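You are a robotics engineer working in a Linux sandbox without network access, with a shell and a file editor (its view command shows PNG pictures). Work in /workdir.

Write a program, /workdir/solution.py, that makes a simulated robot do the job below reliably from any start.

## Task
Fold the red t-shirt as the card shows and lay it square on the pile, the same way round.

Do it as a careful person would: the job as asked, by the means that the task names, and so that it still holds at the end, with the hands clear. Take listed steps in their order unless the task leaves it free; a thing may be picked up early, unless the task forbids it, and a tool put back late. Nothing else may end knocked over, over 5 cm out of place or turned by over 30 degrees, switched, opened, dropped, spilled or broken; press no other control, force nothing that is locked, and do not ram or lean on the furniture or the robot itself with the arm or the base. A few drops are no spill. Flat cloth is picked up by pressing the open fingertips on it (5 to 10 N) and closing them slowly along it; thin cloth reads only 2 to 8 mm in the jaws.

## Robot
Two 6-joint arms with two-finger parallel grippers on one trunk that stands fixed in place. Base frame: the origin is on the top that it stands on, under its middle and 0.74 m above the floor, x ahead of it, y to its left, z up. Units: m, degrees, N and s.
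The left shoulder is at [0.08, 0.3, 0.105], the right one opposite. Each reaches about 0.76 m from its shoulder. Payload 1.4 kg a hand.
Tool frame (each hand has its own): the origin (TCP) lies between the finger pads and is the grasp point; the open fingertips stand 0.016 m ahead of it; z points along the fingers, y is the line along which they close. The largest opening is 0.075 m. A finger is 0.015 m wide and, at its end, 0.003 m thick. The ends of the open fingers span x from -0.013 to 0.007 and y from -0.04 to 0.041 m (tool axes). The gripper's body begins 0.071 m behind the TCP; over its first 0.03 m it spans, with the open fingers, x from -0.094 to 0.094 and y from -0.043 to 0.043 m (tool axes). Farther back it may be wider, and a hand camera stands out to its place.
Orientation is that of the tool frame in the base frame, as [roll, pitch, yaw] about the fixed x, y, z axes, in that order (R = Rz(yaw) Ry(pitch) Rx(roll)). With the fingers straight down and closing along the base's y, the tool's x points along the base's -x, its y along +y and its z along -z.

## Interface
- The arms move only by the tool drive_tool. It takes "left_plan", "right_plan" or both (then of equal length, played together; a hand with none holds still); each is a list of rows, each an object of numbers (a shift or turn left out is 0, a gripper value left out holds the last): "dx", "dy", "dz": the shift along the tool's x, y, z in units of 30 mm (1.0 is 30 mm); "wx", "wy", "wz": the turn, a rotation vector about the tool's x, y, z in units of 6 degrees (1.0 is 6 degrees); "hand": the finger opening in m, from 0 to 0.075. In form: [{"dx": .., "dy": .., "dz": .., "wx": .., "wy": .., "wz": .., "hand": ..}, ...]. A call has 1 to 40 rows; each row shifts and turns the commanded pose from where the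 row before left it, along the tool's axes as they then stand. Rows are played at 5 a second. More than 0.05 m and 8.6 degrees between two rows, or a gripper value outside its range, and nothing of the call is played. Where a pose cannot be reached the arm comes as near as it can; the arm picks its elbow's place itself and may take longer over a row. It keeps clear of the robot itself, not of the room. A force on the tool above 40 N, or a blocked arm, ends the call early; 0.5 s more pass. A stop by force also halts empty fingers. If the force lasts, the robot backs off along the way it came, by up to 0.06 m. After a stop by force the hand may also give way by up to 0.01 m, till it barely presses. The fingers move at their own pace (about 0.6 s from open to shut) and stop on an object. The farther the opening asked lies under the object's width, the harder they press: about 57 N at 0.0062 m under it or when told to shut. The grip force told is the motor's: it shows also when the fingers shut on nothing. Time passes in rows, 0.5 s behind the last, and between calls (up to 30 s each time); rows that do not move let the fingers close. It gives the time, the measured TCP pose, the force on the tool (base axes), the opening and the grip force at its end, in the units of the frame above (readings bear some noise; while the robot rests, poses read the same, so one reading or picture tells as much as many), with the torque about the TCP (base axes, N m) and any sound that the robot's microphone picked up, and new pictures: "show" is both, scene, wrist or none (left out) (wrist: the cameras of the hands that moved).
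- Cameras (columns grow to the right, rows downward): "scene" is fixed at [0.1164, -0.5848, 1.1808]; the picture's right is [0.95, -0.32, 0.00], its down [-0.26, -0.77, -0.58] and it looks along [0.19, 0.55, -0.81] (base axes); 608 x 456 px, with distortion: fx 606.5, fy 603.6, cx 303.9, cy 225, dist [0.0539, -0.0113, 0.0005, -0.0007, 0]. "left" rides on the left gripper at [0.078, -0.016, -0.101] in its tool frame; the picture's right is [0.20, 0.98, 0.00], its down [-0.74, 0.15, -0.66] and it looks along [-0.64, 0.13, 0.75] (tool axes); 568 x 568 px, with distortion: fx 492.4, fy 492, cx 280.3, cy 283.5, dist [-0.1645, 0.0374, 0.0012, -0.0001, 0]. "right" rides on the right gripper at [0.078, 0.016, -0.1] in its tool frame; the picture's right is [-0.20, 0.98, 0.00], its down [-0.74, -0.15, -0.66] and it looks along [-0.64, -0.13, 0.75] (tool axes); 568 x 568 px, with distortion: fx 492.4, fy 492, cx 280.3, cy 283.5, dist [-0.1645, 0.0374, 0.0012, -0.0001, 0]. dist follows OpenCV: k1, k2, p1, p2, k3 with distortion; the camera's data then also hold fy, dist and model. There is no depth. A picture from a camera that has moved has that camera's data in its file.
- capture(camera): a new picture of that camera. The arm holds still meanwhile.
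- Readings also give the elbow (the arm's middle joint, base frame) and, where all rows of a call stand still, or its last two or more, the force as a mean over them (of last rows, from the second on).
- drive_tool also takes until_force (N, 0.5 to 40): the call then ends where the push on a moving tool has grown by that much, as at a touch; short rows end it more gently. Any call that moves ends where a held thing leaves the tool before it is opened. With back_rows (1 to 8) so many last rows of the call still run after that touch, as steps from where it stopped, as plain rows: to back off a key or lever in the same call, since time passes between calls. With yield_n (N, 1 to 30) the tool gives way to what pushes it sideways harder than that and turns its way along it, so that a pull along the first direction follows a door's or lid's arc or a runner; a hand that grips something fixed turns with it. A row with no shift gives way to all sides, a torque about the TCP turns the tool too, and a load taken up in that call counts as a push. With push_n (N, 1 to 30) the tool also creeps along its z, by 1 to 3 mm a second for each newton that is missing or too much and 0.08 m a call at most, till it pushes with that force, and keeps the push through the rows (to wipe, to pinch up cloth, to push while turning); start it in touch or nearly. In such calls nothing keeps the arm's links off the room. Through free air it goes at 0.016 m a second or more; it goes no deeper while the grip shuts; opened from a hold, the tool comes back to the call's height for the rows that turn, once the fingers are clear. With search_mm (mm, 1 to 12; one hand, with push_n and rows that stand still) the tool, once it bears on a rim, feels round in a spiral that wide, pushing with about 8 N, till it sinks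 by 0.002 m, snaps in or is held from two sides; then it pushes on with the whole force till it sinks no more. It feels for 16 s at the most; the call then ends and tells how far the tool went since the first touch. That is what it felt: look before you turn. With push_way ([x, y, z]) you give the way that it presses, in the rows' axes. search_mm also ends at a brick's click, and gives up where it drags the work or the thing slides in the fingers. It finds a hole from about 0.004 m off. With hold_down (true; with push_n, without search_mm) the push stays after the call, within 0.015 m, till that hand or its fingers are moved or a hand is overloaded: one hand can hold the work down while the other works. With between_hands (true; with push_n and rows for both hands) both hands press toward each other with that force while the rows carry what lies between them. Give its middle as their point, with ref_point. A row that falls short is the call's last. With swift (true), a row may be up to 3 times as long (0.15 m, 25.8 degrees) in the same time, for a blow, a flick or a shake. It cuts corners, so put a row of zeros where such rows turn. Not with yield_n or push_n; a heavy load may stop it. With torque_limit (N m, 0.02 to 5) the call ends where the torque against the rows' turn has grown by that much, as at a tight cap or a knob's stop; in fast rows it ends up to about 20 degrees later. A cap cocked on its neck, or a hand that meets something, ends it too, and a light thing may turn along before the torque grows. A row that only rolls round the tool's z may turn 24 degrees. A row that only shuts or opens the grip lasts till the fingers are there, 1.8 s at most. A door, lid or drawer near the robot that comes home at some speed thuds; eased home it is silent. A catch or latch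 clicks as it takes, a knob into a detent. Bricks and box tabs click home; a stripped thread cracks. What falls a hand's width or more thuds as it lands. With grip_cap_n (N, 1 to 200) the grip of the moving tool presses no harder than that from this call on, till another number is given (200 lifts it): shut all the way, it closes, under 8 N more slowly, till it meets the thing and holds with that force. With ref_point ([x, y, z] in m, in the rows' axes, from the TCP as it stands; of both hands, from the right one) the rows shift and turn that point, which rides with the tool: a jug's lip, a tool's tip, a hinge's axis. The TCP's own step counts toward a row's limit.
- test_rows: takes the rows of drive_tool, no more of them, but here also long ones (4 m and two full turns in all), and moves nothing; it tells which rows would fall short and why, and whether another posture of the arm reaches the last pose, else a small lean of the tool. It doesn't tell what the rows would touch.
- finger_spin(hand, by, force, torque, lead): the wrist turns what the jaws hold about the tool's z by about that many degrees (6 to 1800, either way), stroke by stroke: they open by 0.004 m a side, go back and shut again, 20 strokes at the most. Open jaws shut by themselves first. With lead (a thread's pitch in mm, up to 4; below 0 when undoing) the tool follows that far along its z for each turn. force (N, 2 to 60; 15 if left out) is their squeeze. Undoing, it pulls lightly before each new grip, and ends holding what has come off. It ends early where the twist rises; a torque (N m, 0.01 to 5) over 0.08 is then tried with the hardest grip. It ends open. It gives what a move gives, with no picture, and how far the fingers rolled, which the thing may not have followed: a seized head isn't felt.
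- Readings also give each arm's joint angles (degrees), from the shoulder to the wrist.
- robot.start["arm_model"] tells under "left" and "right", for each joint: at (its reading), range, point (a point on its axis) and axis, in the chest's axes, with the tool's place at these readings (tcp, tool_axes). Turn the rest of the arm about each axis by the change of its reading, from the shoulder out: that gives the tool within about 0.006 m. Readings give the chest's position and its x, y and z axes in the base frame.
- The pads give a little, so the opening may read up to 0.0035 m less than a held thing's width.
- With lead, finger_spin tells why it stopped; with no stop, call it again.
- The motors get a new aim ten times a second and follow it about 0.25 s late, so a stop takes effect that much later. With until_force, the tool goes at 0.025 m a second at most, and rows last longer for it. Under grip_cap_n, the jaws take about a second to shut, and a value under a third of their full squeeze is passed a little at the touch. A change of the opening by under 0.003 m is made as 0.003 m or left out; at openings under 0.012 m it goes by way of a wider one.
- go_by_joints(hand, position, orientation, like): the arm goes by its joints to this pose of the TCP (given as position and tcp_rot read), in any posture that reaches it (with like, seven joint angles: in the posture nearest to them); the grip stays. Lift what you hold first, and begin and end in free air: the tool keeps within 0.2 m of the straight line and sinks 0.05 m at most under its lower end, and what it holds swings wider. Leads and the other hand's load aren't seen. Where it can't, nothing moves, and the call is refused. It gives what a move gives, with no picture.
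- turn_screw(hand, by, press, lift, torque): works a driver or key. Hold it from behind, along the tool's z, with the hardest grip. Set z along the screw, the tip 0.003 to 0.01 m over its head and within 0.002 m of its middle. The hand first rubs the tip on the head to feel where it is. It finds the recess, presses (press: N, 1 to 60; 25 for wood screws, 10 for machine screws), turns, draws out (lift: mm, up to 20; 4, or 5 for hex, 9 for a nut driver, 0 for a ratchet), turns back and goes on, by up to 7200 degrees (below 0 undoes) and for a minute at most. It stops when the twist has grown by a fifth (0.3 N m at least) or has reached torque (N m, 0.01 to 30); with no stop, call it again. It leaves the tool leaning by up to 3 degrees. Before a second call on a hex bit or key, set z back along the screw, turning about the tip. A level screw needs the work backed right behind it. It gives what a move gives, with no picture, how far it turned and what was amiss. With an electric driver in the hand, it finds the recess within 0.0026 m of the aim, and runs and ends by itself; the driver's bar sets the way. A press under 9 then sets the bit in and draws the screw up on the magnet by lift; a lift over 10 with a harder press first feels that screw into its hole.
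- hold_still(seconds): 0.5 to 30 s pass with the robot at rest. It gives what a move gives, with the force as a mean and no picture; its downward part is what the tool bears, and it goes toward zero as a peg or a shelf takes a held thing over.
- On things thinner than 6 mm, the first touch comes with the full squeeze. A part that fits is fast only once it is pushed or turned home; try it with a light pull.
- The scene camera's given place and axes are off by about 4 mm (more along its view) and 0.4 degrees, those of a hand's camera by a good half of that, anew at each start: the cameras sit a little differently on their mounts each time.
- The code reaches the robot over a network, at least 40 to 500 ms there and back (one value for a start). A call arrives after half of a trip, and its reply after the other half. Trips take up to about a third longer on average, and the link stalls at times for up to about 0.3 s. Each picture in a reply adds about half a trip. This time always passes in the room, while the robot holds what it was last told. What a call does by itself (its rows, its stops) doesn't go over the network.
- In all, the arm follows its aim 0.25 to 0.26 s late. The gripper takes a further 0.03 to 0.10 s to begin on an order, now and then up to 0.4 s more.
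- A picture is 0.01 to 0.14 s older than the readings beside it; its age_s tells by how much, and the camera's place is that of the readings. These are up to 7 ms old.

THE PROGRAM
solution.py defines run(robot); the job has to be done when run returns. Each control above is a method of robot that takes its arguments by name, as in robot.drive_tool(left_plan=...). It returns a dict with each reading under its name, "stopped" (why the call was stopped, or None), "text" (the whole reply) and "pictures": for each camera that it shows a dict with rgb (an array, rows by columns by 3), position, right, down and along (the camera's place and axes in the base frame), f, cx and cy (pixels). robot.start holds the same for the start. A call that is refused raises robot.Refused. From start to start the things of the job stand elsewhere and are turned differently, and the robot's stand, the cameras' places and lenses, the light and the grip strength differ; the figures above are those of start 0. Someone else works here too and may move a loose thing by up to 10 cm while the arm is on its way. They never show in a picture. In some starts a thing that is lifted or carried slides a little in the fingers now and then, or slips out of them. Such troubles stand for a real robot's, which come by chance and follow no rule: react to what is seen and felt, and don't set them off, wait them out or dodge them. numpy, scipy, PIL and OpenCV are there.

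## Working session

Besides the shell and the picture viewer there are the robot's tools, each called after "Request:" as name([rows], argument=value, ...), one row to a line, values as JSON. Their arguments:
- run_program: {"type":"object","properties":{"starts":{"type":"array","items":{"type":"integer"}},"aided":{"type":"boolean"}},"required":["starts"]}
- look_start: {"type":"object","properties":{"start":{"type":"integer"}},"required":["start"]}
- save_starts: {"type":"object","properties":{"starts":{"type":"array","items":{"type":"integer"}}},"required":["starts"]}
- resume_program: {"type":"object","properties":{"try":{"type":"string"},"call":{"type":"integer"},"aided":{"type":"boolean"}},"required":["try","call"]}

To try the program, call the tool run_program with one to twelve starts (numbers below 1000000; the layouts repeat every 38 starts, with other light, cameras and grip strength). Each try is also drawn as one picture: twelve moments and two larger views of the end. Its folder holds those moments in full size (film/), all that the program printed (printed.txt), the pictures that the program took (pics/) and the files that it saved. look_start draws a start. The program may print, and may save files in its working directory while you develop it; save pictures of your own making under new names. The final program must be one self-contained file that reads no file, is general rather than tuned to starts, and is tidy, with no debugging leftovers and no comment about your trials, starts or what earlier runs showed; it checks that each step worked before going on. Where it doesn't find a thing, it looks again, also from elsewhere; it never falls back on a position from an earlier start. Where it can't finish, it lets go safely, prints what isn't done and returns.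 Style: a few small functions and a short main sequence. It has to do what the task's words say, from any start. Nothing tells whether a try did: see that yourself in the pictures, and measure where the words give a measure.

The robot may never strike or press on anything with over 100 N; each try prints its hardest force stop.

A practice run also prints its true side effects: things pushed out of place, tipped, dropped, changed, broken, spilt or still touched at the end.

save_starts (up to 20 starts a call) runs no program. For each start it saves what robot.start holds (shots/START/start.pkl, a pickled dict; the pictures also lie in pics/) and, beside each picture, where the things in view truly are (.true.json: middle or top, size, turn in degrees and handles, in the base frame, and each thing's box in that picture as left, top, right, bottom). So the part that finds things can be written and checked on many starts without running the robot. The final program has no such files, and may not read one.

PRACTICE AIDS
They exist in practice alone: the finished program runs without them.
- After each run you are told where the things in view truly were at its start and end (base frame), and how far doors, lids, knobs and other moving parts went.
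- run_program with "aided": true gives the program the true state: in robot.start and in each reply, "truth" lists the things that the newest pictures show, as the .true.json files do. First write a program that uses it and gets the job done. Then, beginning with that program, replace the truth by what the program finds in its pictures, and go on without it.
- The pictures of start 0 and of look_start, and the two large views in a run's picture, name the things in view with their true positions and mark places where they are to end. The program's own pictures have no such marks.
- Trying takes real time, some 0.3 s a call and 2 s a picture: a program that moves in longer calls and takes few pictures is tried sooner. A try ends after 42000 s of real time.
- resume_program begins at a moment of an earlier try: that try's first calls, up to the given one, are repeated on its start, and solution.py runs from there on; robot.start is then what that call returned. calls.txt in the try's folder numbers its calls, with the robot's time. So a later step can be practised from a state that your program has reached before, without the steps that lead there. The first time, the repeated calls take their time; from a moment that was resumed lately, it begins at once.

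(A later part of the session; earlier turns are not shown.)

```bash
cd /workdir; cat solution.py; echo ------; cat dev/job.py; echo ------; cat dev/plan.py
```

```text
import sys; sys.path.insert(0,'/workdir/dev')
from job import *
def run(robot):
    A=Arms(robot); n=start_no(); T=troom.LY[n%38]; room=troom.true_room(n); room['strips']=strip_places(room)
    k=[18,16,11,34,26,3,7,13,21,17,8,15].index(n);e1,e2,e3=k%2,k//2%2,k//4%2
    t=T['red t-shirt'];c=np.array(t['centre']); C=np.array(t['own_corners']+[t['neck']])
    A.go({**PARK},tag='park'); calibrate(A,c); A.quiet=False
    C=truth(A);S=turn(UP,bearing(C[2]-C[3])-bearing(V(0.046,0.178)))
    P0=np.array([C[2]+S@[-0.008,0.006,0],C[3]+S@[0.012,-0.014,0]])*[1,1,0];out=np.array([S@[.7,.7,0],S@[.1,-1,0]]);k=1 if P0[0,1]>P0[1,1] else -1
    open_by_tips(A,room,P0[::k],out[::k]);seen=survey(A);C=truth(A)
    mid=(C[2]+C[3])/2;up=np.cross(C[1]-C[0],mid-C[0])[2]>0
    print('   face up',up,e1,e2,e3)
    g,pleat=lay_by_hem(A,room,C[:2]*[1,1,0],mid,e1);seen=survey(A);truth(A)
    g,s=fold_first(A,room,seen,g,pleat);seen=survey(A);truth(A)
    if up: g,s=fold_again(A,room,seen,g,s);seen=survey(A);truth(A)
    g=fold_second(A,room,seen,g,s,e2);seen=survey(A);truth(A)
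    g=fold_hem(A,room,seen,g,e3);seen=survey(A);truth(A)
    b=T['folded blue t-shirt'];transfer(A,room,seen,g,np.r_[b['centre'][:2],b['yaw']+90])
------
from see import *
import troom
def survey(A):
    q=A.quiet;A.quiet=True;V=[]
    A.go({**PARK,'lo':0.075,'ro':0.075},tag='park',show='scene')
    for h in HANDS:
        for v in VIEWS[:2]: A.go({h:mirror(h,v)},tag='view',show='wrist');V.append(A.view(h))
        A.go({h:PARK[h]},tag='park')
    A.quiet=q;A.save();return silhouette(V)
def truth(A):
    for l in A.log[::-1]:
        t=thing(l[1]) if l[1].get('truth') and l[1]['pictures'] else None
        if t: print('   truth',*[np.round(np.array(x)*1000).astype(int).tolist() for x in t['own_corners']+[t['neck']]],t['lies_open'],t['top_z']); return np.array(t['own_corners']+[t['neck']])
def step(hands,P,R,**k): return {**{h:(P[i],R[i]) for i,h in enumerate(hands)},**k}
def jaws(hands,o): return {h[0]+'o':o for h in hands}
def pinch(A,hands,P,R,o=0.03,force=6):
    A.go({**{h:A.solve(h,P[0,i],R[0,i])[0] for i,h in enumerate(hands)},**jaws(hands,o)},tag='hover',show='wrist')
    A.go(step(hands,P[1]+0.03*UP,R[1],v=0.2),step(hands,P[1]+0.002*UP,R[1],n=2),step(hands,P[1],R[1],n=1,press=force),tag='down',show='wrist')
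    A.go(jaws(hands,0),step(hands,P[1]+0.025*UP,R[1],n=2),tag='close',show='wrist')
    return all(A.last[h+'_opening']>0.001 for h in hands)
def follow(A,hands,P,R,v=0.15,tag='move',show='scene'): A.go(*[step(hands,p,r,v=v,w=60) for p,r in zip(P,R)],tag=tag,show=show)
def let_go(A,hands,P,R,o=0.03):
    A.go(jaws(hands,o),step(hands,P[-2],R[-2],v=.1),step(hands,P[-1],R[-1]),tag='let go',show='wrist')
def span(A): return norm(A.tip('left')-A.tip('right'))
def hang_plan(room,P0,yaw0,path,slack):
    """pinch at P0, lift, and lay along path; yaw0 is the fingers' heading at the pinch"""
    P=np.r_[[P0],[0.65*P0*[1,1,0]+0.35*path[0]*[1,1,0]+0.5*path[0,0,2]*UP],path];a=np.unwrap(bearing(P[:,0]-P[:,1]),period=360)
    c,P,R=plan(room,HANDS,P,yaw0+(a-a[0])[:,None],0.45,slack);print('   plan %.1f'%c);return P,R
def narrowed(P,w):
    m=P.mean(-2,keepdims=True);return m+unit(P-m)*w/2
def lay(A,P,R,o=0.03):
    pinch(A,HANDS,P,R,o);follow(A,HANDS,P[2:4],R[2:4],0.2,'lift');print('   lag %.3f'%(norm(P[3,0]-P[3,1])-span(A)))
    follow(A,HANDS,P[4:-2],R[4:-2],0.15,'lay');let_go(A,HANDS,P,R,o)
def open_by_tips(A,room,P0,out):
    c,g,path=open_place(room,0.44,0.28);path[0,:,2]=0.4
    R0=grip_pair(dict(zip(HANDS,P0)),dict(zip(HANDS,bearing(out))));pinch(A,HANDS,np.array([P0+0.1*UP,P0]),np.array([[R0[h] for h in HANDS]]*2),0.045)
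    up=narrowed(0.5*(P0+path[0]),0.24);follow(A,HANDS,[up],[[tool(az(h,p)) for h,p in zip(HANDS,up)]],0.25,'lift','none')
    for w in np.arange(0.37,0.52,0.035):
        P=narrowed(path[0],w);follow(A,HANDS,[P],[[tool(az(h,p)) for h,p in zip(HANDS,P)]],0.25,'taut','none')
        if w-span(A)>0.016: break
    P=narrowed(path,span(A)-0.005);P=np.r_[P,[P[-1]+0.02*UP,P[-1]+0.1*UP]];R=np.array([[tool(az(h,p)) for h,p in zip(HANDS,ps)] for ps in P])
    follow(A,HANDS,P[1:-2],R[1:-2],0.15,'lay');let_go(A,HANDS,P,R,0.045)
def lay_by_hem(A,room,corners,inside,edge):
    """corners: the two hem corners; inside: a point of the cloth"""
    P0=corners if strain(corners[None])<strain(corners[None,::-1]) else corners[::-1]
    u=unit(P0[1]-P0[0]);n=np.cross(UP,u);n*=np.sign(dot(n,inside-P0[0]))
    P0=P0+(0.008 if edge else 0.014)*n+(0.014 if edge else 0.02)*np.array([u,-u])
    c,g,pleat,path=flat_place(room);print('   flat %.0f'%c,g.round(2),pleat)
    lay(A,*hang_plan(room,P0,np.full(2,bearing(u if edge else n)),narrowed(path,0.285 if edge else 0.255),15),0.035 if edge else 0.03);return g,pleat
def turn_over(A,room,hem,collar,sides):
    best=[]
    for (s,o),(cost,place) in room['strips'].items():
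        if -s not in sides: continue
        P0=np.array([put(hem,V(.013,-s*STRIP)),put(collar,V(-.036,-s*STRIP))])[::o]
        best.append((cost+2*strain(P0[None])+crowding(room,P0,0.04).sum(),s,o,P0,place))
    c,s,o,P0,place=min(best,key=lambda b:b[0]);print('   first %.0f'%c,s,o,place.round(2))
    lay(A,*hang_plan(room,P0,np.array([hem[2],collar[2]])[::o],put(place,first_fold(s))[:,::o],15));return place,s
def fold_first(A,room,seen,g,pleat):
    collar,c1=find(seen,COLLAR,g);hem,c2=find(seen,HEM,np.r_[put(g,V(pleat-LENGTH))[:2],g[2]]);print('   collar',collar.round(3),'%.1f'%(c1*1e3),'hem',hem.round(3),'%.1f'%(c2*1e3),'print',seen['holes'].sum())
    return turn_over(A,room,hem,collar,(1,-1))
def extreme(seen,g,direction,zone=lambda p:p[:,0]<1):
    p=(put((0,0,-g[2]),rim(seen['mask'])-g[:2]));p=p[zone(p)];return p[dot(p,V(*direction)).argmax()]
def shifted(g,x,y=0): return np.r_[put(g,V(x,y))[:2],g[2]]
def half_frame(seen,g,s):
    g,c=find(seen,[(-.04,s*STRIP),(-LENGTH,s*STRIP),(-LENGTH,-s*.13)][::s],g)
    hem=extreme(seen,g,(-1,-s));cuff=extreme(seen,g,(.3,-s));print('   half',g.round(3),'%.1f'%(c*1e3),hem.round(3),cuff.round(3),extreme(seen,g,(1,0)).round(3));return g,hem,cuff
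def fold_again(A,room,seen,g,s):
    g,hem,cuff=half_frame(seen,g,s);collar,c=find(seen,COLLAR[:-1] if s>0 else COLLAR[1:],g);print('   collar',collar.round(3),'%.1f'%(c*1e3))
    return turn_over(A,room,shifted(g,-LENGTH,hem[1]+s*BODY),collar,(-s,))
def fold(A,room,P,yaw,slack,o,v=0.12,lean=0.45):
    c,P,R=either_plan(room,P,yaw,lean,slack);print('   plan %.1f'%c)
    pinch(A,HANDS,P,R,o);follow(A,HANDS,P[2:4],R[2:4],v,'raise');follow(A,HANDS,P[4:-2],R[4:-2],v,'fold');let_go(A,HANDS,P,R,o)
def fold_second(A,room,seen,g,s,edge):
    g,hem,cuff=half_frame(seen,g,s)
    a=np.array([hem+V(.014,s*.008),cuff+V(-.015,s*.012)] if edge else [hem+V(.02,s*.012),cuff+V(-.018,s*.02)])
    fold(A,room,put(g,arc(a,a*[1,-1,1]+V(0,-2*s*STRIP,.008))),g[2]+(0 if edge else 90),15,0.035 if edge else 0.03);return g
def fold_hem(A,room,seen,g,edge):
    g,c=find(seen,[(-.04,STRIP),(-LENGTH,STRIP),(-LENGTH,-STRIP),(-.04,-STRIP)],g)
    l,r,top=extreme(seen,g,(-1,1)),extreme(seen,g,(-1,-1)),extreme(seen,g,(1,0));print('   strip',g.round(3),'%.1f'%(c*1e3),l.round(3),r.round(3),top.round(3))
    a=np.array([l+V(.008,-.016),r+V(.008,.016)] if edge else [l+V(.014,-.016),r+V(.014,.016)])
    fold(A,room,put(g,arc(a,a*[0,1,0]+V(top[0]-.035,0,.018))),g[2]+(90 if edge else 0),30,0.035 if edge else 0.03,0.15,0.3);return shifted(g,top[0]-.11)
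def swing(h,a,b,n=3):
    t=np.linspace(0,1,n+1)[1:-1];r=lambda p:norm((p-BASE[h])[:2])
    return BASE[h]*[1,1,0]+np.maximum(r(a)+(r(b)-r(a))*t,0.27)[:,None]*toward(az(h,a)+(az(h,b)-az(h,a))*t)+UP*max(a[2],b[2])
def transfer(A,room,seen,g,pile,tip=10,o=0.06,inset=0.018):
    g,c=find(seen,box(.22,.18),g);print('   packet',g.round(3),'%.1f'%(c*1e3),*[extreme(seen,g,d).round(3)[:2] for d in((1,0),(-1,0),(0,1),(0,-1))])
    h='left' if pile[1]>0 else 'right';best=[]
    for s in(1,-1):
        edge=extreme(seen,g,(0,s),lambda p:np.abs(p[:,0])<0.015)[1]
        up=put(g,[V(0,edge-s*inset,0.002),V(0,s*.05,.1),V(0,0,.24)]);down=put(pile,[V(0,-s*(STRIP-.02-d),z+.055) for d,z in lay_path(0.16,0,0.01)])
        P=np.r_[up,swing(h,up[-1],down[0]),down][:,None];t=wrap(pile[2]-g[2])
        for t in(t,t-360*np.sign(t)):
            best.append(plan(room,[h],P,g[2]+t*np.array([0,0,0,1/3,2/3,1,1,1,1,1])[:,None],0.9,0,tip*toward(g[2]-90*s)))
    c,P,R=min(best,key=lambda b:b[0]);print('   plans',*['%.1f'%b[0] for b in best])
    pinch(A,[h],P,R,o,8);follow(A,[h],P[2:4],R[2:4],.12,'lift');follow(A,[h],P[4:7],R[4:7],.15,'carry');follow(A,[h],P[7:-2],R[7:-2],.1,'lay');let_go(A,[h],P,R,0.04)
    for t in(-20,20):
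        p=V(*pile[:2],.3)-0.1*toward(az(h,pile)+3*t);p=BASE[h]*[1,1,0]+max(norm((p-BASE[h])[:2]),.24)*toward(az(h,p))+.3*UP
        A.go({h:A.solve(h,p,tool(az(h,p)+np.sign(t)*90,-20))[0],**jaws([h],.075)},tag='view',show='both')
    truth(A);A.save()
------
from lib import *
LENGTH,BODY,STRIP=0.45,0.16,0.09
RES=0.005;X0,Y0=0.85,0.85;SHAPE=(200,340)
def V(*a): return np.array(a+(0,)*(3-len(a)),float)
def toward(deg): return heading(np.radians(deg))
def wrap(a): return (a+180)%360-180
def norm(v): return np.linalg.norm(v,axis=-1)
def bearing(v): return np.degrees(np.arctan2(v[...,1],v[...,0]))
def other(h): return HANDS[h=='left']
def at(M,p):
    return M[np.clip(((X0-p[...,0])/RES+.5).astype(int),0,M.shape[0]-1),np.clip(((Y0-p[...,1])/RES+.5).astype(int),0,M.shape[1]-1)]
def put(pose,P):
    """points of a frame (x, y, angle) in the base frame"""
    P=np.asarray(P,float);P=np.concatenate([P,np.zeros(P.shape[:-1]+(3-P.shape[-1],))],-1)
    g=np.asarray(pose,float).reshape(np.shape(pose)[:-1]+(1,)*(P.ndim-1)+(3,));c,s=np.cos(np.radians(g[...,2])),np.sin(np.radians(g[...,2]))
    return np.stack([g[...,0]+c*P[...,0]-s*P[...,1],g[...,1]+s*P[...,0]+c*P[...,1],P[...,2]+0*c],-1)
def off_line(p,a,b):
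    d=b-a;return norm(p-a-d*np.clip(dot(p-a,d)/(dot(d,d)+1e-9),0,1)[...,None])
def excess(x,scale): return (np.maximum(x,0)/scale)**3
def strain1(h,p):
    b=BASE[h][:2];r=norm(p[...,:2]-b);z=np.minimum(p[...,2],0.2)
    return excess(r-0.45-0.5*z,0.075)+excess(0.2+z/4-r,0.03)+excess(0.16-off_line(np.zeros(2),b,p[...,:2]),0.03)
def strain(P):
    l,r=P[...,0,:2],P[...,1,:2];a,b=BASE['left'][:2],BASE['right'][:2]
    apart=np.minimum(off_line(l,b,r),off_line(r,a,l))
    side=lambda p,q,s:np.sign((q-p)[...,0]*(s-p)[...,1]-(q-p)[...,1]*(s-p)[...,0])
    crossed=(side(a,l,b)!=side(a,l,r))&(side(b,r,a)!=side(b,r,l))
    return (strain1('left',P[...,0,:])+strain1('right',P[...,1,:])+excess(np.minimum(0.22,norm(l-r))-apart,0.035)+50*crossed).max(-1)
def either(P): return np.minimum(strain(P),strain(P[...,::-1,:]))
PLACES=np.stack(np.meshgrid(np.arange(.1,.56,.015),np.arange(-.39,.40,.015),np.arange(-180,180,7.5)),-1).reshape(-1,3)
def crowding(room,P,margin=0.03): return (np.clip(margin-at(room['clear'],P),0,0.12)/0.025)**2
LEANS=np.array([(a,b) for a in range(-40,100,8) for b in(-32,-16,0,16,32)],float)
def postures(room,h,P,yaw,wish,slack,scoop):
    off=np.arange(-slack,slack+1,15.);spin=np.r_[off,off+180][:,None];a=np.unwrap(bearing(P-BASE[h]),period=360)
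    rel=np.unwrap(yaw,period=360)-a;rel=wrap(rel[1]+spin)+rel-rel[1];held=np.clip(rel,-108,108)
    tilt=toward(a-90)[:,None]*LEANS[:,:1]+toward(a)[:,None]*LEANS[:,1:]
    R=turn(tilt,1)@tool(a+held)[:,:,None]
    R[:,1]=turn(np.cross(-UP,scoop),1)@tool(yaw[1]+spin,np.linspace(-44,44,len(LEANS)))
    q,m=ik(h,P[:,None],R);B=balls(h,q);body=B[...,4:,:]
    over=(body[...,2]-RADII[4:]-at(room['height'],body))[...,:-1].min(-1)
    c=(1-dot(R[...,2],wish[:,None]))*12+excess(12-m,4)+excess(0.015-selfgap(B),0.007)+np.minimum(excess(0.02-over,0.01),20)
    k=c.argmin(-1)[...,None];pick=lambda x:np.take_along_axis(x,k.reshape(k.shape+(1,)*(x.ndim-3)),2)[:,:,0]
    wrist=((rel-held)/20)**2+pick(c)-(1-dot(pick(R)[...,2],wish))*12*(P[:,2]>0.1)
    return pick(R),pick(B),wrist[:,1]+np.delete(wrist,1,1).max(1)+(np.r_[off,off]/30)**2+(rel[:,1]/150)**2
def plan(room,hands,P,yaw,lean=0.45,slack=15,scoop=np.zeros(3)):
    """P: K x hands x 3, yaw: K x hands (direction of tool x), lean: K x hands x 3 horizontal part of the wanted finger direction"""
    way=unit((P[-1]-P[-2])*[1,1,0]);P=np.r_[[P[0]+0.1*UP],P,[P[-1]+0.03*way+0.02*UP,P[-1]+0.03*way+0.1*UP]];yaw=np.r_[yaw[:1],yaw,yaw[-1:],yaw[-1:]]
    wish=-UP+0*P;wish[-4:-1]-=lean*way;wish[:2]+=unit(scoop)*np.tan(np.radians(norm(scoop)))
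    if len(hands)==2:
        d=(P[:,::-1]-P)*[1,1,0];wish=wish+unit(d)*np.clip((0.24-norm(d))*3.5,0,0.45)[...,None]
    O=[postures(room,h,P[:,i],yaw[:,i],unit(wish[:,i]),slack,scoop) for i,h in enumerate(hands)]
    if len(hands)==1: k=O[0][2].argmin();return O[0][2][k],P,O[0][0][k][:,None]
    (Ra,Ba,ca),(Rb,Bb,cb)=[[x[np.argsort(o[2])[:8]] for x in o] for o in O]
    c=ca[:,None]+cb+excess(0.025-gap(Ba[:,None],Bb[None]).min(-1),0.012)
    i,j=np.unravel_index(c.argmin(),c.shape);return c[i,j],P,np.stack([Ra[i],Rb[j]],1)
def arc(a,b,rise=0.42,n=4):
    t=np.linspace(0,np.pi,n+1).reshape((-1,)+(1,)*a.ndim)
    return a+(b-a)*(0.5*t/np.pi+0.25*(1-np.cos(t)))+UP*rise*norm(b-a)[...,None]*np.sin(t)
# shirt frame: x from the hem to the collar (collar's top at 0), y to the left
def side_fold(s):
    a=np.array([V(-LENGTH+.015,s*(BODY-.012)),V(-.125,s*.225)]);return arc(a,a*[1,-1,1]+V(0,2*s*STRIP))
def hem_fold():
    a=np.array([V(-LENGTH+.012,.072),V(-LENGTH+.012,-.072)]);return arc(a,a*[0,1,1]+V(-.03,0,.018))
def lay_path(length,pleat=0,drag=0.05):
    """(distance behind the end point, height) of a hand that lays a hanging cloth"""
    top=length-pleat+drag;k=0.55*length
    mid=[(top-k,length-k),(top-k+pleat/2,length-k-pleat/2)] if pleat else [(top-k,length-k)]
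    return np.array([(top,length+0.03),(top,length-0.02)]+mid+[(0.045,0.04),(0,0.006)])
def first_fold(s):
    p=lay_path(STRIP+0.24);return np.array([[V(x,s*(STRIP-d),z) for x in(-LENGTH+.012,-.04)] for d,z in p])
def half_outline(s):
    return np.array([(x,s*y) for x,y in[(-LENGTH,STRIP),(-.33,STRIP),(-.2,STRIP),(-.1,STRIP),(-.02,STRIP),(0,0),(-.04,-.14),(-.11,-.24),(-.19,-.19),(-.3,-BODY),(-LENGTH,-BODY),(-LENGTH,-.03)]])
def round_pole(x0,x1,w):
    """cost of a cloth rectangle that would lie on the pole"""
    a=np.radians(PLACES[:,2]);x=-PLACES[:,0]*np.cos(a)-PLACES[:,1]*np.sin(a);y=PLACES[:,0]*np.sin(a)-PLACES[:,1]*np.cos(a)
    return excess(0.08-np.hypot(x-np.clip(x,x0,x1),y-np.clip(y,-w,w)),0.015)
def strip_costs(room,s,order):
    lay=put(PLACES,first_fold(s)[[0,3,4]][:,::order]);fold=put(PLACES,side_fold(-s)[[0,4]])
    return [crowding(room,put(PLACES,half_outline(s)),0.02).sum(-1)*2+round_pole(-LENGTH,0,STRIP)+6*crowding(room,fold[:,0],0.04).sum(-1),strain(lay),either(fold),0.4*either(put(PLACES,hem_fold()[::2]))]
def either_plan(room,P,yaw,lean=0.45,slack=15):
    k=1 if strain(P)<strain(P[:,::-1]) else -1
    return plan(room,HANDS,P[:,::k],yaw[:,::k],None if lean is None else lean[:,::k],slack)+(P[:,::k],)
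def strip_places(room):
    out={}
    for s in(1,-1):
        order=-s;c=sum(strip_costs(room,s,order));k=np.argsort(c)[:16]
        c=c[k]+[0.5*either_plan(room,put(g,hem_fold()),g[2],0.3,30)[0] for g in PLACES[k]];out[s,order]=(c.min(),PLACES[k[c.argmin()]])
    return out
def hang_path(x_end,length,w,pleat=0):
    return np.array([[V(x_end+d,y,z) for y in(w/2,-w/2)] for d,z in lay_path(length,pleat)])
def flat_place(room):
    best=[]
    for pleat in(0,.1,.14):
        hem=pleat-LENGTH;path=hang_path(hem+.012,LENGTH-.012,.28,pleat)
        soft=[(0,.056),(0,-.056),(-.044,.145),(-.044,-.145),(hem,BODY),(hem,-BODY)]
        c=strain(put(PLACES,path[[0,-2,-1]]))+crowding(room,put(PLACES,soft),0.02).sum(-1)*0.5+round_pole(hem,0,BODY)+pleat*40
        c+=crowding(room,put(PLACES,[(-.15,.22),(-.15,-.22)]),0).sum(-1)*0.1
        nxt=[]
        for (s,o),(cost,_) in room['strips'].items():
            P=put(PLACES,[(hem+.012,-s*STRIP),(-.04,-s*STRIP)][::o]);nxt.append(cost+2*strain(P[:,None])+crowding(room,P,0.06).sum(-1))
        c+=np.min(nxt,0);k=c.argmin();best.append((c[k],PLACES[k],pleat,put(PLACES[k],path)))
    return min(best,key=lambda b:b[0])
def open_place(room,w,length):
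    best=[]
    for order in(1,):
        path=hang_path(-length,length,w)[:,::order];hem=put(PLACES,[(0,BODY),(0,-BODY)])
        c=strain(put(PLACES,path[[0,-2,-1]]))+crowding(room,hem,0.07).sum(-1)+2*either(hem[:,None])+round_pole(-length,0,w/2)+crowding(room,put(PLACES,path[-1]),0.03).sum(-1)
        c+=crowding(room,put(PLACES,[(-length*a,y) for a in(.2,.5,.8) for y in(-.15,-.05,.05,.15)]),0).sum(-1)
        k=c.argmin();best.append((c[k],PLACES[k],put(PLACES[k],path)))
    return min(best,key=lambda b:b[0])
HALF=np.array([(-.015,0),(0,.056),(-.044,.145),(-.11,.248),(-.192,.2),(-.185,BODY),(-LENGTH,BODY)]);TEE=np.r_[HALF,HALF[:0:-1]*[1,-1]]
```

```bash
cd /workdir/dev; cat lib.py; echo ------; cat k3.py
```

```text
from k3 import *
import os,pickle
DEAD=np.array([0.4,0.9,0.6,0.6,0.55,0.45]); PLAY=np.array([0.14,0.03,0.03,0.05,0.07,0.11]); STIFF=np.array([80,80,80,30,10,10.])
KNOWN={h+'_'+k for h in HANDS for k in ('position','tcp_rot','contact_force','mean force','ft_torque','opening','grasp_force','joint angles','elbow')}|{'time_s','chest position','chest axes'}
def mirror(h,q): g=SIDE[h]; return np.array(q,float)*[g,1,1,1,g,g]
VIEWS=[[-12,-25,95,78,-45,-110],[-5,-5,85,72,-45,-110],[-19,3,85,66,-27,-80],[0,-15,83,78,-59,-100]]
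PARK={h:np.array([0,-35,110,75,0,0.]) for h in HANDS}
def thing(r,n='red t-shirt'): return next((t for t in r['truth'] if t['name']==n),None)
def start_no(): return int(os.getcwd().split('start')[-1].split('_')[0])
def angle(R,S): return np.degrees(Rot.from_matrix(np.swapaxes(R,-1,-2)@S).magnitude())
def bearing(v): return np.degrees(np.arctan2(v[1],v[0]))
def levers(h,q,back=0.):
    p,R,(s,e,f,w,n,t)=chain(h,q);z=R[...,2];c=p-back*z
    return np.stack([dot(np.cross(c-o,-UP),a) for o,a in ((s,UP),(s,t),(e,t),(f,t),(w,-n),(w,z))],-1)
def sag(h,q):
    p,R,(s,e,f,w,n,t)=chain(h,q);c=w+0.06*R[...,2];d=np.zeros(q.shape)
    L=lambda o,a:dot(np.cross(c-o,-UP),a)
    d[...,1]=1.8*L(s,t)*np.sin(np.radians(q[...,0]))**2;d[...,3]=3.6*L(f,t);d[...,4]=-10.8*L(w,n)
    return d
PRIOR=np.array([.5,.15,.15,3,2,3]+[.25]*3+[.0015]*3+[.008,.008,1e-5])
def posed(h,q,x): p,R=fk(h,q+x[:6]+sag(h,q)); return p+x[12:],R
def rays(c,uv):
    K=np.array([[c['f'],0,c['cx']],[0,c['fy'],c['cy']],[0,0,1]])
    x=cv2.undistortPointsIter(uv.reshape(-1,1,2).astype(np.float64),K,np.array(c['dist']),None,None,(3,20,1e-9)).reshape(-1,2)
    return np.c_[x,np.ones(len(x))]
def fingers(rgb):
    lab=cv2.connectedComponents((cv2.blur(rgb,(5,5)).max(2)<70).astype(np.uint8))[1]
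    return cv2.dilate(np.isin(lab,[k for k in set(lab[-1]) if k]).astype(np.uint8),np.ones((15,15)))
def feats(c):
    g=cv2.createCLAHE(3,(6,6)).apply(cv2.GaussianBlur(c['rgb'][...,0],(0,0),0.8))
    k,d=cv2.SIFT_create(1500,contrastThreshold=0.012).detectAndCompute(g,255*(1-fingers(c['rgb'])))
    return rays(c,np.array([a.pt for a in k])),np.sqrt(d/d.sum(1,keepdims=True))
def matches(V):
    F=[feats(v) for v in V];M=[]
    for i in range(len(V)):
        for j in range(i):
            S=F[i][1]@F[j][1].T;k=S.argmax(1);two=np.partition(S,-2,1)[:,-2:];ok=((1-two[:,1])<0.6*(1-two[:,0]))&(S.argmax(0)[k]==np.arange(len(k)))
            a,b=F[i][0][ok],F[j][0][k[ok]];mv=np.linalg.norm(a-b,axis=1)>0.01;a,b=a[mv],b[mv]
            if len(a)<12: continue
            k=cv2.findEssentialMat(a[:,:2],b[:,:2],np.eye(3),cv2.RANSAC,0.999,0.002)[1].ravel()>0
            if k.sum()>=12 and k.mean()>0.5: M+=[(i,j,a[s],b[s]) for s in np.random.default_rng(0).permutation(np.nonzero(k)[0])[:50]]
    return [np.array(x) for x in zip(*M)]
def place(v,x):
    p,R=posed(v['hand'],v['q'],x); return p+R@(v['mount']+x[9:12]),R@v['axes']@turn(x[6:9],1)
def fit(V):
    I,J,a,b=matches(V)
    def res(y):
        x=dict(zip(HANDS,y.reshape(2,-1)*PRIOR));P,A=map(np.array,zip(*[place(v,x[v['hand']]) for v in V]))
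        t=unit(P[J]-P[I]);u=np.einsum('nij,nj->ni',A[I],a);w=np.einsum('nij,nj->ni',A[J],b);na,nb=np.cross(t,u),np.cross(t,w)
        return dot(na,w)/np.sqrt(dot(na,na)+dot(nb,nb)+1e-4)*490
    y=np.zeros(2*len(PRIOR));E=np.eye(len(y))
    for it in range(10):
        r=res(y);w=0.4/np.sqrt(1+(r/max(0.5,8/2**it))**2);D=np.array([(res(y+1e-3*e)-r)*w/1e-3 for e in E])
        y-=np.linalg.solve(D@D.T+E,D@(r*w)+y)
    print('fit',len(r),np.median(np.abs(r)).round(2))
    return dict(zip(HANDS,y.reshape(2,-1)*PRIOR))
class Arms:
    def __init__(s,robot):
        s.r=robot; s.last=robot.start; s.q={}; s.sent={}; s.way={}; s.goal={}; s.log=[]; s.quiet=False; s.x={h:np.zeros(15) for h in HANDS}; s.push={h:0 for h in HANDS}
        for h in HANDS: s.sync(h)
    def state(s): return {k:pickle.loads(pickle.dumps(getattr(s,k))) for k in ('q','sent','way','goal','x','push')}
    def meas(s,h): return qread(h,s.last)-PLAY*s.way[h]
    def tip(s,h): return posed(h,s.meas(h),s.x[h])[0]
    def aim(s,h): return posed(h,s.q[h],s.x[h])
    def sync(s,h):
        s.q[h]=qread(h,s.last); s.sent[h]=fk(h,s.q[h]); s.way[h]=np.zeros(6); s.goal[h]=s.aim(h); s.push[h]=0
    def solve(s,h,p,R):
        q,m=reach(h,p-s.x[h][12:],R,s.x[h][:6]); return q-s.x[h][:6]-sag(h,q),m
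    def view(s,h):
        c=s.last['pictures'][h]; p,R=fk(h,qread(h,s.last))
        return s.placed({**c,'hand':h,'q':s.meas(h),'mount':R.T@(c['position']-p),'axes':R.T@np.array([c['right'],c['down'],c['along']]).T})
    def placed(s,v):
        p,A=place(v,s.x[v['hand']]); return {**v,'position':p,'right':A[:,0],'down':A[:,1],'along':A[:,2]}
    def note(s,tag,used,t,N=''):
        r=dict(s.last); r['pictures']={h:s.view(h) if h in HANDS else c for h,c in r['pictures'].items()}; s.log.append((tag,r,s.state()))
        notes=[l for l in s.last['text'].split('\n') if l.split(':')[0].strip() not in KNOWN and 'joints allow' not in l and 'stops so far' not in l and l]
        if not s.quiet or notes:
            print('%d %-7s t=%.1f real=%.0f %s'%(len(s.log),tag,s.last['time_s'],time.time()-t,N),*['%s%s e%s F%s o%s'%(h[0],np.round(s.aim(h)[0]*1000).astype(int).tolist(),np.round((s.tip(h)-s.aim(h)[0])*1000).astype(int).tolist(),np.round(s.last[h+'_contact_force']).astype(int).tolist(),s.last[h+'_opening']) for h in sorted(used)],*[n[:200] for n in notes],flush=True)
    def save(s): pickle.dump(s.log,open('log.pkl','wb'))
    def path(s,h,goal):
        q0=s.q[h]
        if not isinstance(goal,tuple):
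            s.goal[h]=posed(h,goal,s.x[h]); return lambda f:q0+(goal-q0)*f
        p0,R0=s.aim(h); p=np.array([a if b is None else b for a,b in zip(p0,goal[0])]); R=s.goal[h][1] if goal[1] is None else goal[1]
        s.goal[h]=(p,R); q,m=s.solve(h,p,R)
        if m<1: print('UNREACHABLE',h,p.round(3),m)
        w=Rot.from_matrix(posed(h,q,s.x[h])[1]@R0.T).as_rotvec(degrees=True)
        return lambda f:s.solve(h,p0+(p-p0)*f,turn(w,f)@R0)[0]
    def go(s,*steps,tag='',show='none',**kw):
        rows={h:[] for h in HANDS}; used=set(); swift=False
        for st in steps:
            path={h:s.path(h,st[h]) for h in HANDS if h in st}; size=0
            used|={h for h in HANDS if h in st or h[0]+'o' in st}
            for h in path:
                p,R=fk(h,np.array([path[h](f) for f in np.linspace(0,1,7)]))
                size=max(size,30*np.linalg.norm(np.diff(p,axis=0),axis=1).max()/st.get('v',0.25),30*angle(R[:-1],R[1:]).max()/st.get('w',80))
            n=st.get('n') or max(1,int(np.ceil(size-1e-6)))
            for i in range(n):
                for h in HANDS:
                    if h in path:
                        q=path[h]((i+1)/n); s.way[h]=np.clip(s.way[h]+(q-s.q[h])/0.7,-1,1); s.q[h]=q; s.push[h]+=(st.get('press',0)-s.push[h])/(n-i)
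                    aim=s.q[h]+DEAD*s.way[h]+np.degrees(s.push[h]*levers(h,s.q[h])/STIFF)
                    (p,R),(p2,S)=s.sent[h],fk(h,aim); s.sent[h]=(p2,S)
                    d=R.T@(p2-S@TIP-p+R@TIP); w=Rot.from_matrix(R.T@S).as_rotvec(degrees=True)
                    swift|=bool(np.linalg.norm(d)>0.0495 or np.linalg.norm(w)>8.5)
                    row=dict(zip(('dx','dy','dz','wx','wy','wz'),map(float,np.r_[d/0.03,w/6])))
                    if h[0]+'o' in st and i==0: row['hand']=float(st[h[0]+'o'])
                    rows[h].append(row)
        N=len(rows['left']); t=time.time()
        if swift: kw['swift']=True
        for k in range(0,N,40):
            s.last=s.r.drive_tool(**{h+'_plan':rows[h][k:k+40] for h in used},show=show if k+40>=N else 'none',**kw)
            short=s.last['stopped'] or 'out of reach' in s.last['text']
            if short: break
        s.note(tag,used,t,'rows=%d%s'%(N,'S'*swift))
        if short:
            for h in used: s.sync(h)
        return s.last
def calibrate(A,c):
    V=[];A.quiet=True
    for h in HANDS:
        g=SIDE[h];Q=[mirror(h,q) for q in VIEWS]
        for da,z,d,tl in ((-70,.2,.07,0),(-35,.15,.08,-10),(0,.2,.10,0),(35,.15,.08,-10),(70,.2,.07,0),(30,.2,.15,20),(-30,.2,.15,20)):
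            p=c*[1,1,0]-d*heading(np.radians(az(h,c)+g*da))+UP*z
            p[0]=max(p[0],0.19); p[1]=g*np.clip(g*p[1],-0.15,0.27)
            Q.append(reach(h,p,tool(az(h,p)+np.clip(bearing(c-p)-az(h,p),-80,80),tl))[0])
        for q in Q: A.go({h:q},tag='cal',show='wrist');V.append(A.view(h))
        A.go({h:PARK[h]},tag='park')
    A.x=fit(V);A.quiet=False
    return [A.placed(v) for v in V]
HAND=np.array([(0,y,-.016,.015) for y in(-.025,.025)]+[(-.007,y,-.056,.025) for y in(-.025,.025)]+[(x,y,-.101,.02) for x in(-.075,-.027,.023,.081) for y in(-.025,.025)]+[(.085,0,-.121,.03),(-.041,0,-.141,.035),(-.041,0,-.181,.035)])
RADII=np.r_[HAND[:,3],.04,.035,[.04]*5,.05,[.04]*4,.045]
def balls(h,q):
    p,R,(s,e,f,w,n,t)=chain(h,q)
    arm=[w-0.065*n,w-0.05*n+(f-w)*2/3]+[f+(e-f)*a for a in(0,.2,.4,.6,.8,1)]+[s+(e-s)*a for a in(.75,.5,.25,0)]+[BASE[h]-0.06*UP+0*s]
    return np.concatenate([p[...,None,:]+HAND[:,:3]@np.swapaxes(R,-1,-2),np.stack(arm,-2)],-2)
def gap(a,b): return (np.linalg.norm(a[...,:,None,:]-b[...,None,:,:],axis=-1)-RADII[:,None]-RADII).min((-1,-2))
def selfgap(b):
    pole=(np.hypot(b[...,0],b[...,1])-RADII-np.where(b[...,2]-RADII<0.06,0.05,0.02)).min(-1)
    own=(np.linalg.norm(b[...,:15,None,:]-b[...,None,-5:,:],axis=-1)-RADII[:15,None]-RADII[-5:]).min((-1,-2))
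    return np.minimum(pole,own)
def grips(h,p,want,slack=45):
    d,t=np.meshgrid(np.arange(-slack,slack+1,7.5),np.arange(-42,43,6.));d=np.r_[d.ravel(),d.ravel()];t=np.r_[t.ravel(),t.ravel()]
    yaw=want+d+180*(np.arange(len(d))>=len(d)/2);R=tool(yaw,t);q,m=ik(h,p,R);q2,m2=ik(h,p+0.04*UP,R)
    cost=(d/25)**2+(t/25)**2+(q[:,5]/100)**2;B=balls(h,q)
    k=np.argsort(cost);k=k[((m>9)&(m2>5)&(selfgap(B)>0.005))[k]]
    return R[k],B[k],cost[k]
def grip_pair(P,want,slack=45):
    (Ra,Ba,ca),(Rb,Bb,cb)=[[x[:60] for x in grips(h,P[h],want[h],slack)] for h in HANDS]
    c=ca[:,None]+cb+np.maximum(0.02-gap(Ba[:,None],Bb[None]),0)*400
    i,j=np.unravel_index(c.argmin(),c.shape);return dict(left=Ra[i],right=Rb[j])
def resume(robot,run):
    A=Arms(robot);L=pickle.load(open(f'/workdir/runs/{run}/log.pkl','rb'))
    e=min(L,key=lambda l:abs(l[1]['time_s']-robot.start['time_s']));print('resumed at',e[0],e[1]['time_s'],robot.start['time_s'])
    for k,v in e[2].items(): setattr(A,k,v)
    return A
------
import numpy as np, cv2, time
from scipy.spatial.transform import Rotation as Rot
HANDS=('left','right'); SIDE={'left':1,'right':-1}
BASE={h:np.array([0.06,0.3*SIDE[h],0.105]) for h in HANDS}
LOW=np.array([-145,-88,14,-88,-88,-118.]);HIGH=np.array([145,118,175,88,88,118.])
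UP=np.array([0,0,1.]); TIP=np.array([-0.003,0,0.016])
def dot(a,b): return (a*b).sum(-1)
def unit(v): return v/np.maximum(np.linalg.norm(v,axis=-1,keepdims=True),1e-9)
def heading(a): return np.stack([np.cos(a),np.sin(a),np.zeros_like(a,float)],-1)
def turn(axis,deg):
    v=np.asarray(axis)*np.radians(deg)[...,None]
    return Rot.from_rotvec(v.reshape(-1,3)).as_matrix().reshape(v.shape[:-1]+(3,3))
def tool(yaw,tilt=0,lean=0):
    return turn(UP,yaw)@turn([0,-1,0],tilt)@turn([1,0,0],lean)@np.diag([-1.,1,-1])
def chain(h,q):
    a,q2,q3,q4,b,q6=np.moveaxis(np.radians(q),-1,0)[...,None]
    r,t=heading(a[...,0]),heading(a[...,0]+np.pi/2)
    d=lambda f:np.sin(f)*r+np.cos(f)*UP
    phi=q2+q3+q4
    s=BASE[h]+0.02*r;e=s+0.264*d(q2);f=e+0.2522*d(q2+q3-np.radians(13.76));w=f+0.075*d(phi)
    z=np.cos(b)*d(phi)+np.sin(b)*t;n=d(phi+np.pi/2)
    x=np.cos(q6)*n+np.sin(q6)*np.cross(z,n)
    return w+0.181*z+0.041*x,np.stack([x,np.cross(z,x),z],-1),(s,e,f,w,n,t)
def fk(h,q): return chain(h,q)[:2]
def ik(h,tip,R,off=0):
    x,z=R[...,0],R[...,2]
    w=tip-0.181*z-0.041*x-BASE[h]
    a=np.arctan2(w[...,1],w[...,0]);r,t=heading(a),heading(a+np.pi/2)
    phi=(np.arctan2(dot(z,r),z[...,2])+0.4*np.pi)%(2*np.pi)-0.4*np.pi
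    n=np.cos(phi)[...,None]*r-np.sin(phi)[...,None]*UP
    u=dot(w,r)-0.02-0.075*np.sin(phi);v=w[...,2]-0.075*np.cos(phi)
    e=np.arccos(np.clip((u*u+v*v-0.264**2-0.2522**2)/(2*0.264*0.2522),-1,1))
    q2=np.arctan2(u,v)-np.arctan2(0.2522*np.sin(e),0.264+0.2522*np.cos(e));q3=e+np.radians(13.76)
    q=np.degrees(np.stack([a,q2,q3,phi-q2-q3,np.arcsin(np.clip(dot(z,t),-1,1)),np.arctan2(dot(np.cross(n,x),z),dot(n,x))],-1))
    return q,np.minimum(np.minimum(q-off-LOW,HIGH-q+off).min(-1),(0.5162-np.hypot(u,v))*500)
TILTS=np.array(sorted(np.arange(-40,125,1.),key=abs))
def reach(h,tip,R,off=0):
    out=tip-BASE[h]
    q,m=ik(h,tip,turn(unit(np.cross(out,UP)),TILTS)@R,off)
    k=np.argmax(np.minimum(m,4)); return q[k],m[k]
def az(h,p): return np.degrees(np.arctan2(p[1]-BASE[h][1],p[0]-BASE[h][0]))
def qread(h,r):
    j=np.array(r[h+'_joint angles'])[[0,1,3,4,5,6]]-[0,0,0,0,90,0];s=SIDE[h]
    return j*[-s,1,1,1,s,-s]
if __name__=='__main__':
    import kin2
    q=np.array([10,20,80,50,20,30.]);p,R=kin2.fk('left',q);print(p+R@TIP,fk('left',q)[0],ik('left',*fk('left',q)),np.abs(tool(20,30,10)-kin2.tool(20,30,10)).max())
    j=[1,2,0,3,4,80,7];print(kin2.qread('right',j),qread('right',{'right_joint angles':j}),kin2.qread('left',j),qread('left',{'left_joint angles':j}))
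    t=time.time();print(reach('left',np.array([.6,.3,0]),tool(0)),time.time()-t)
```

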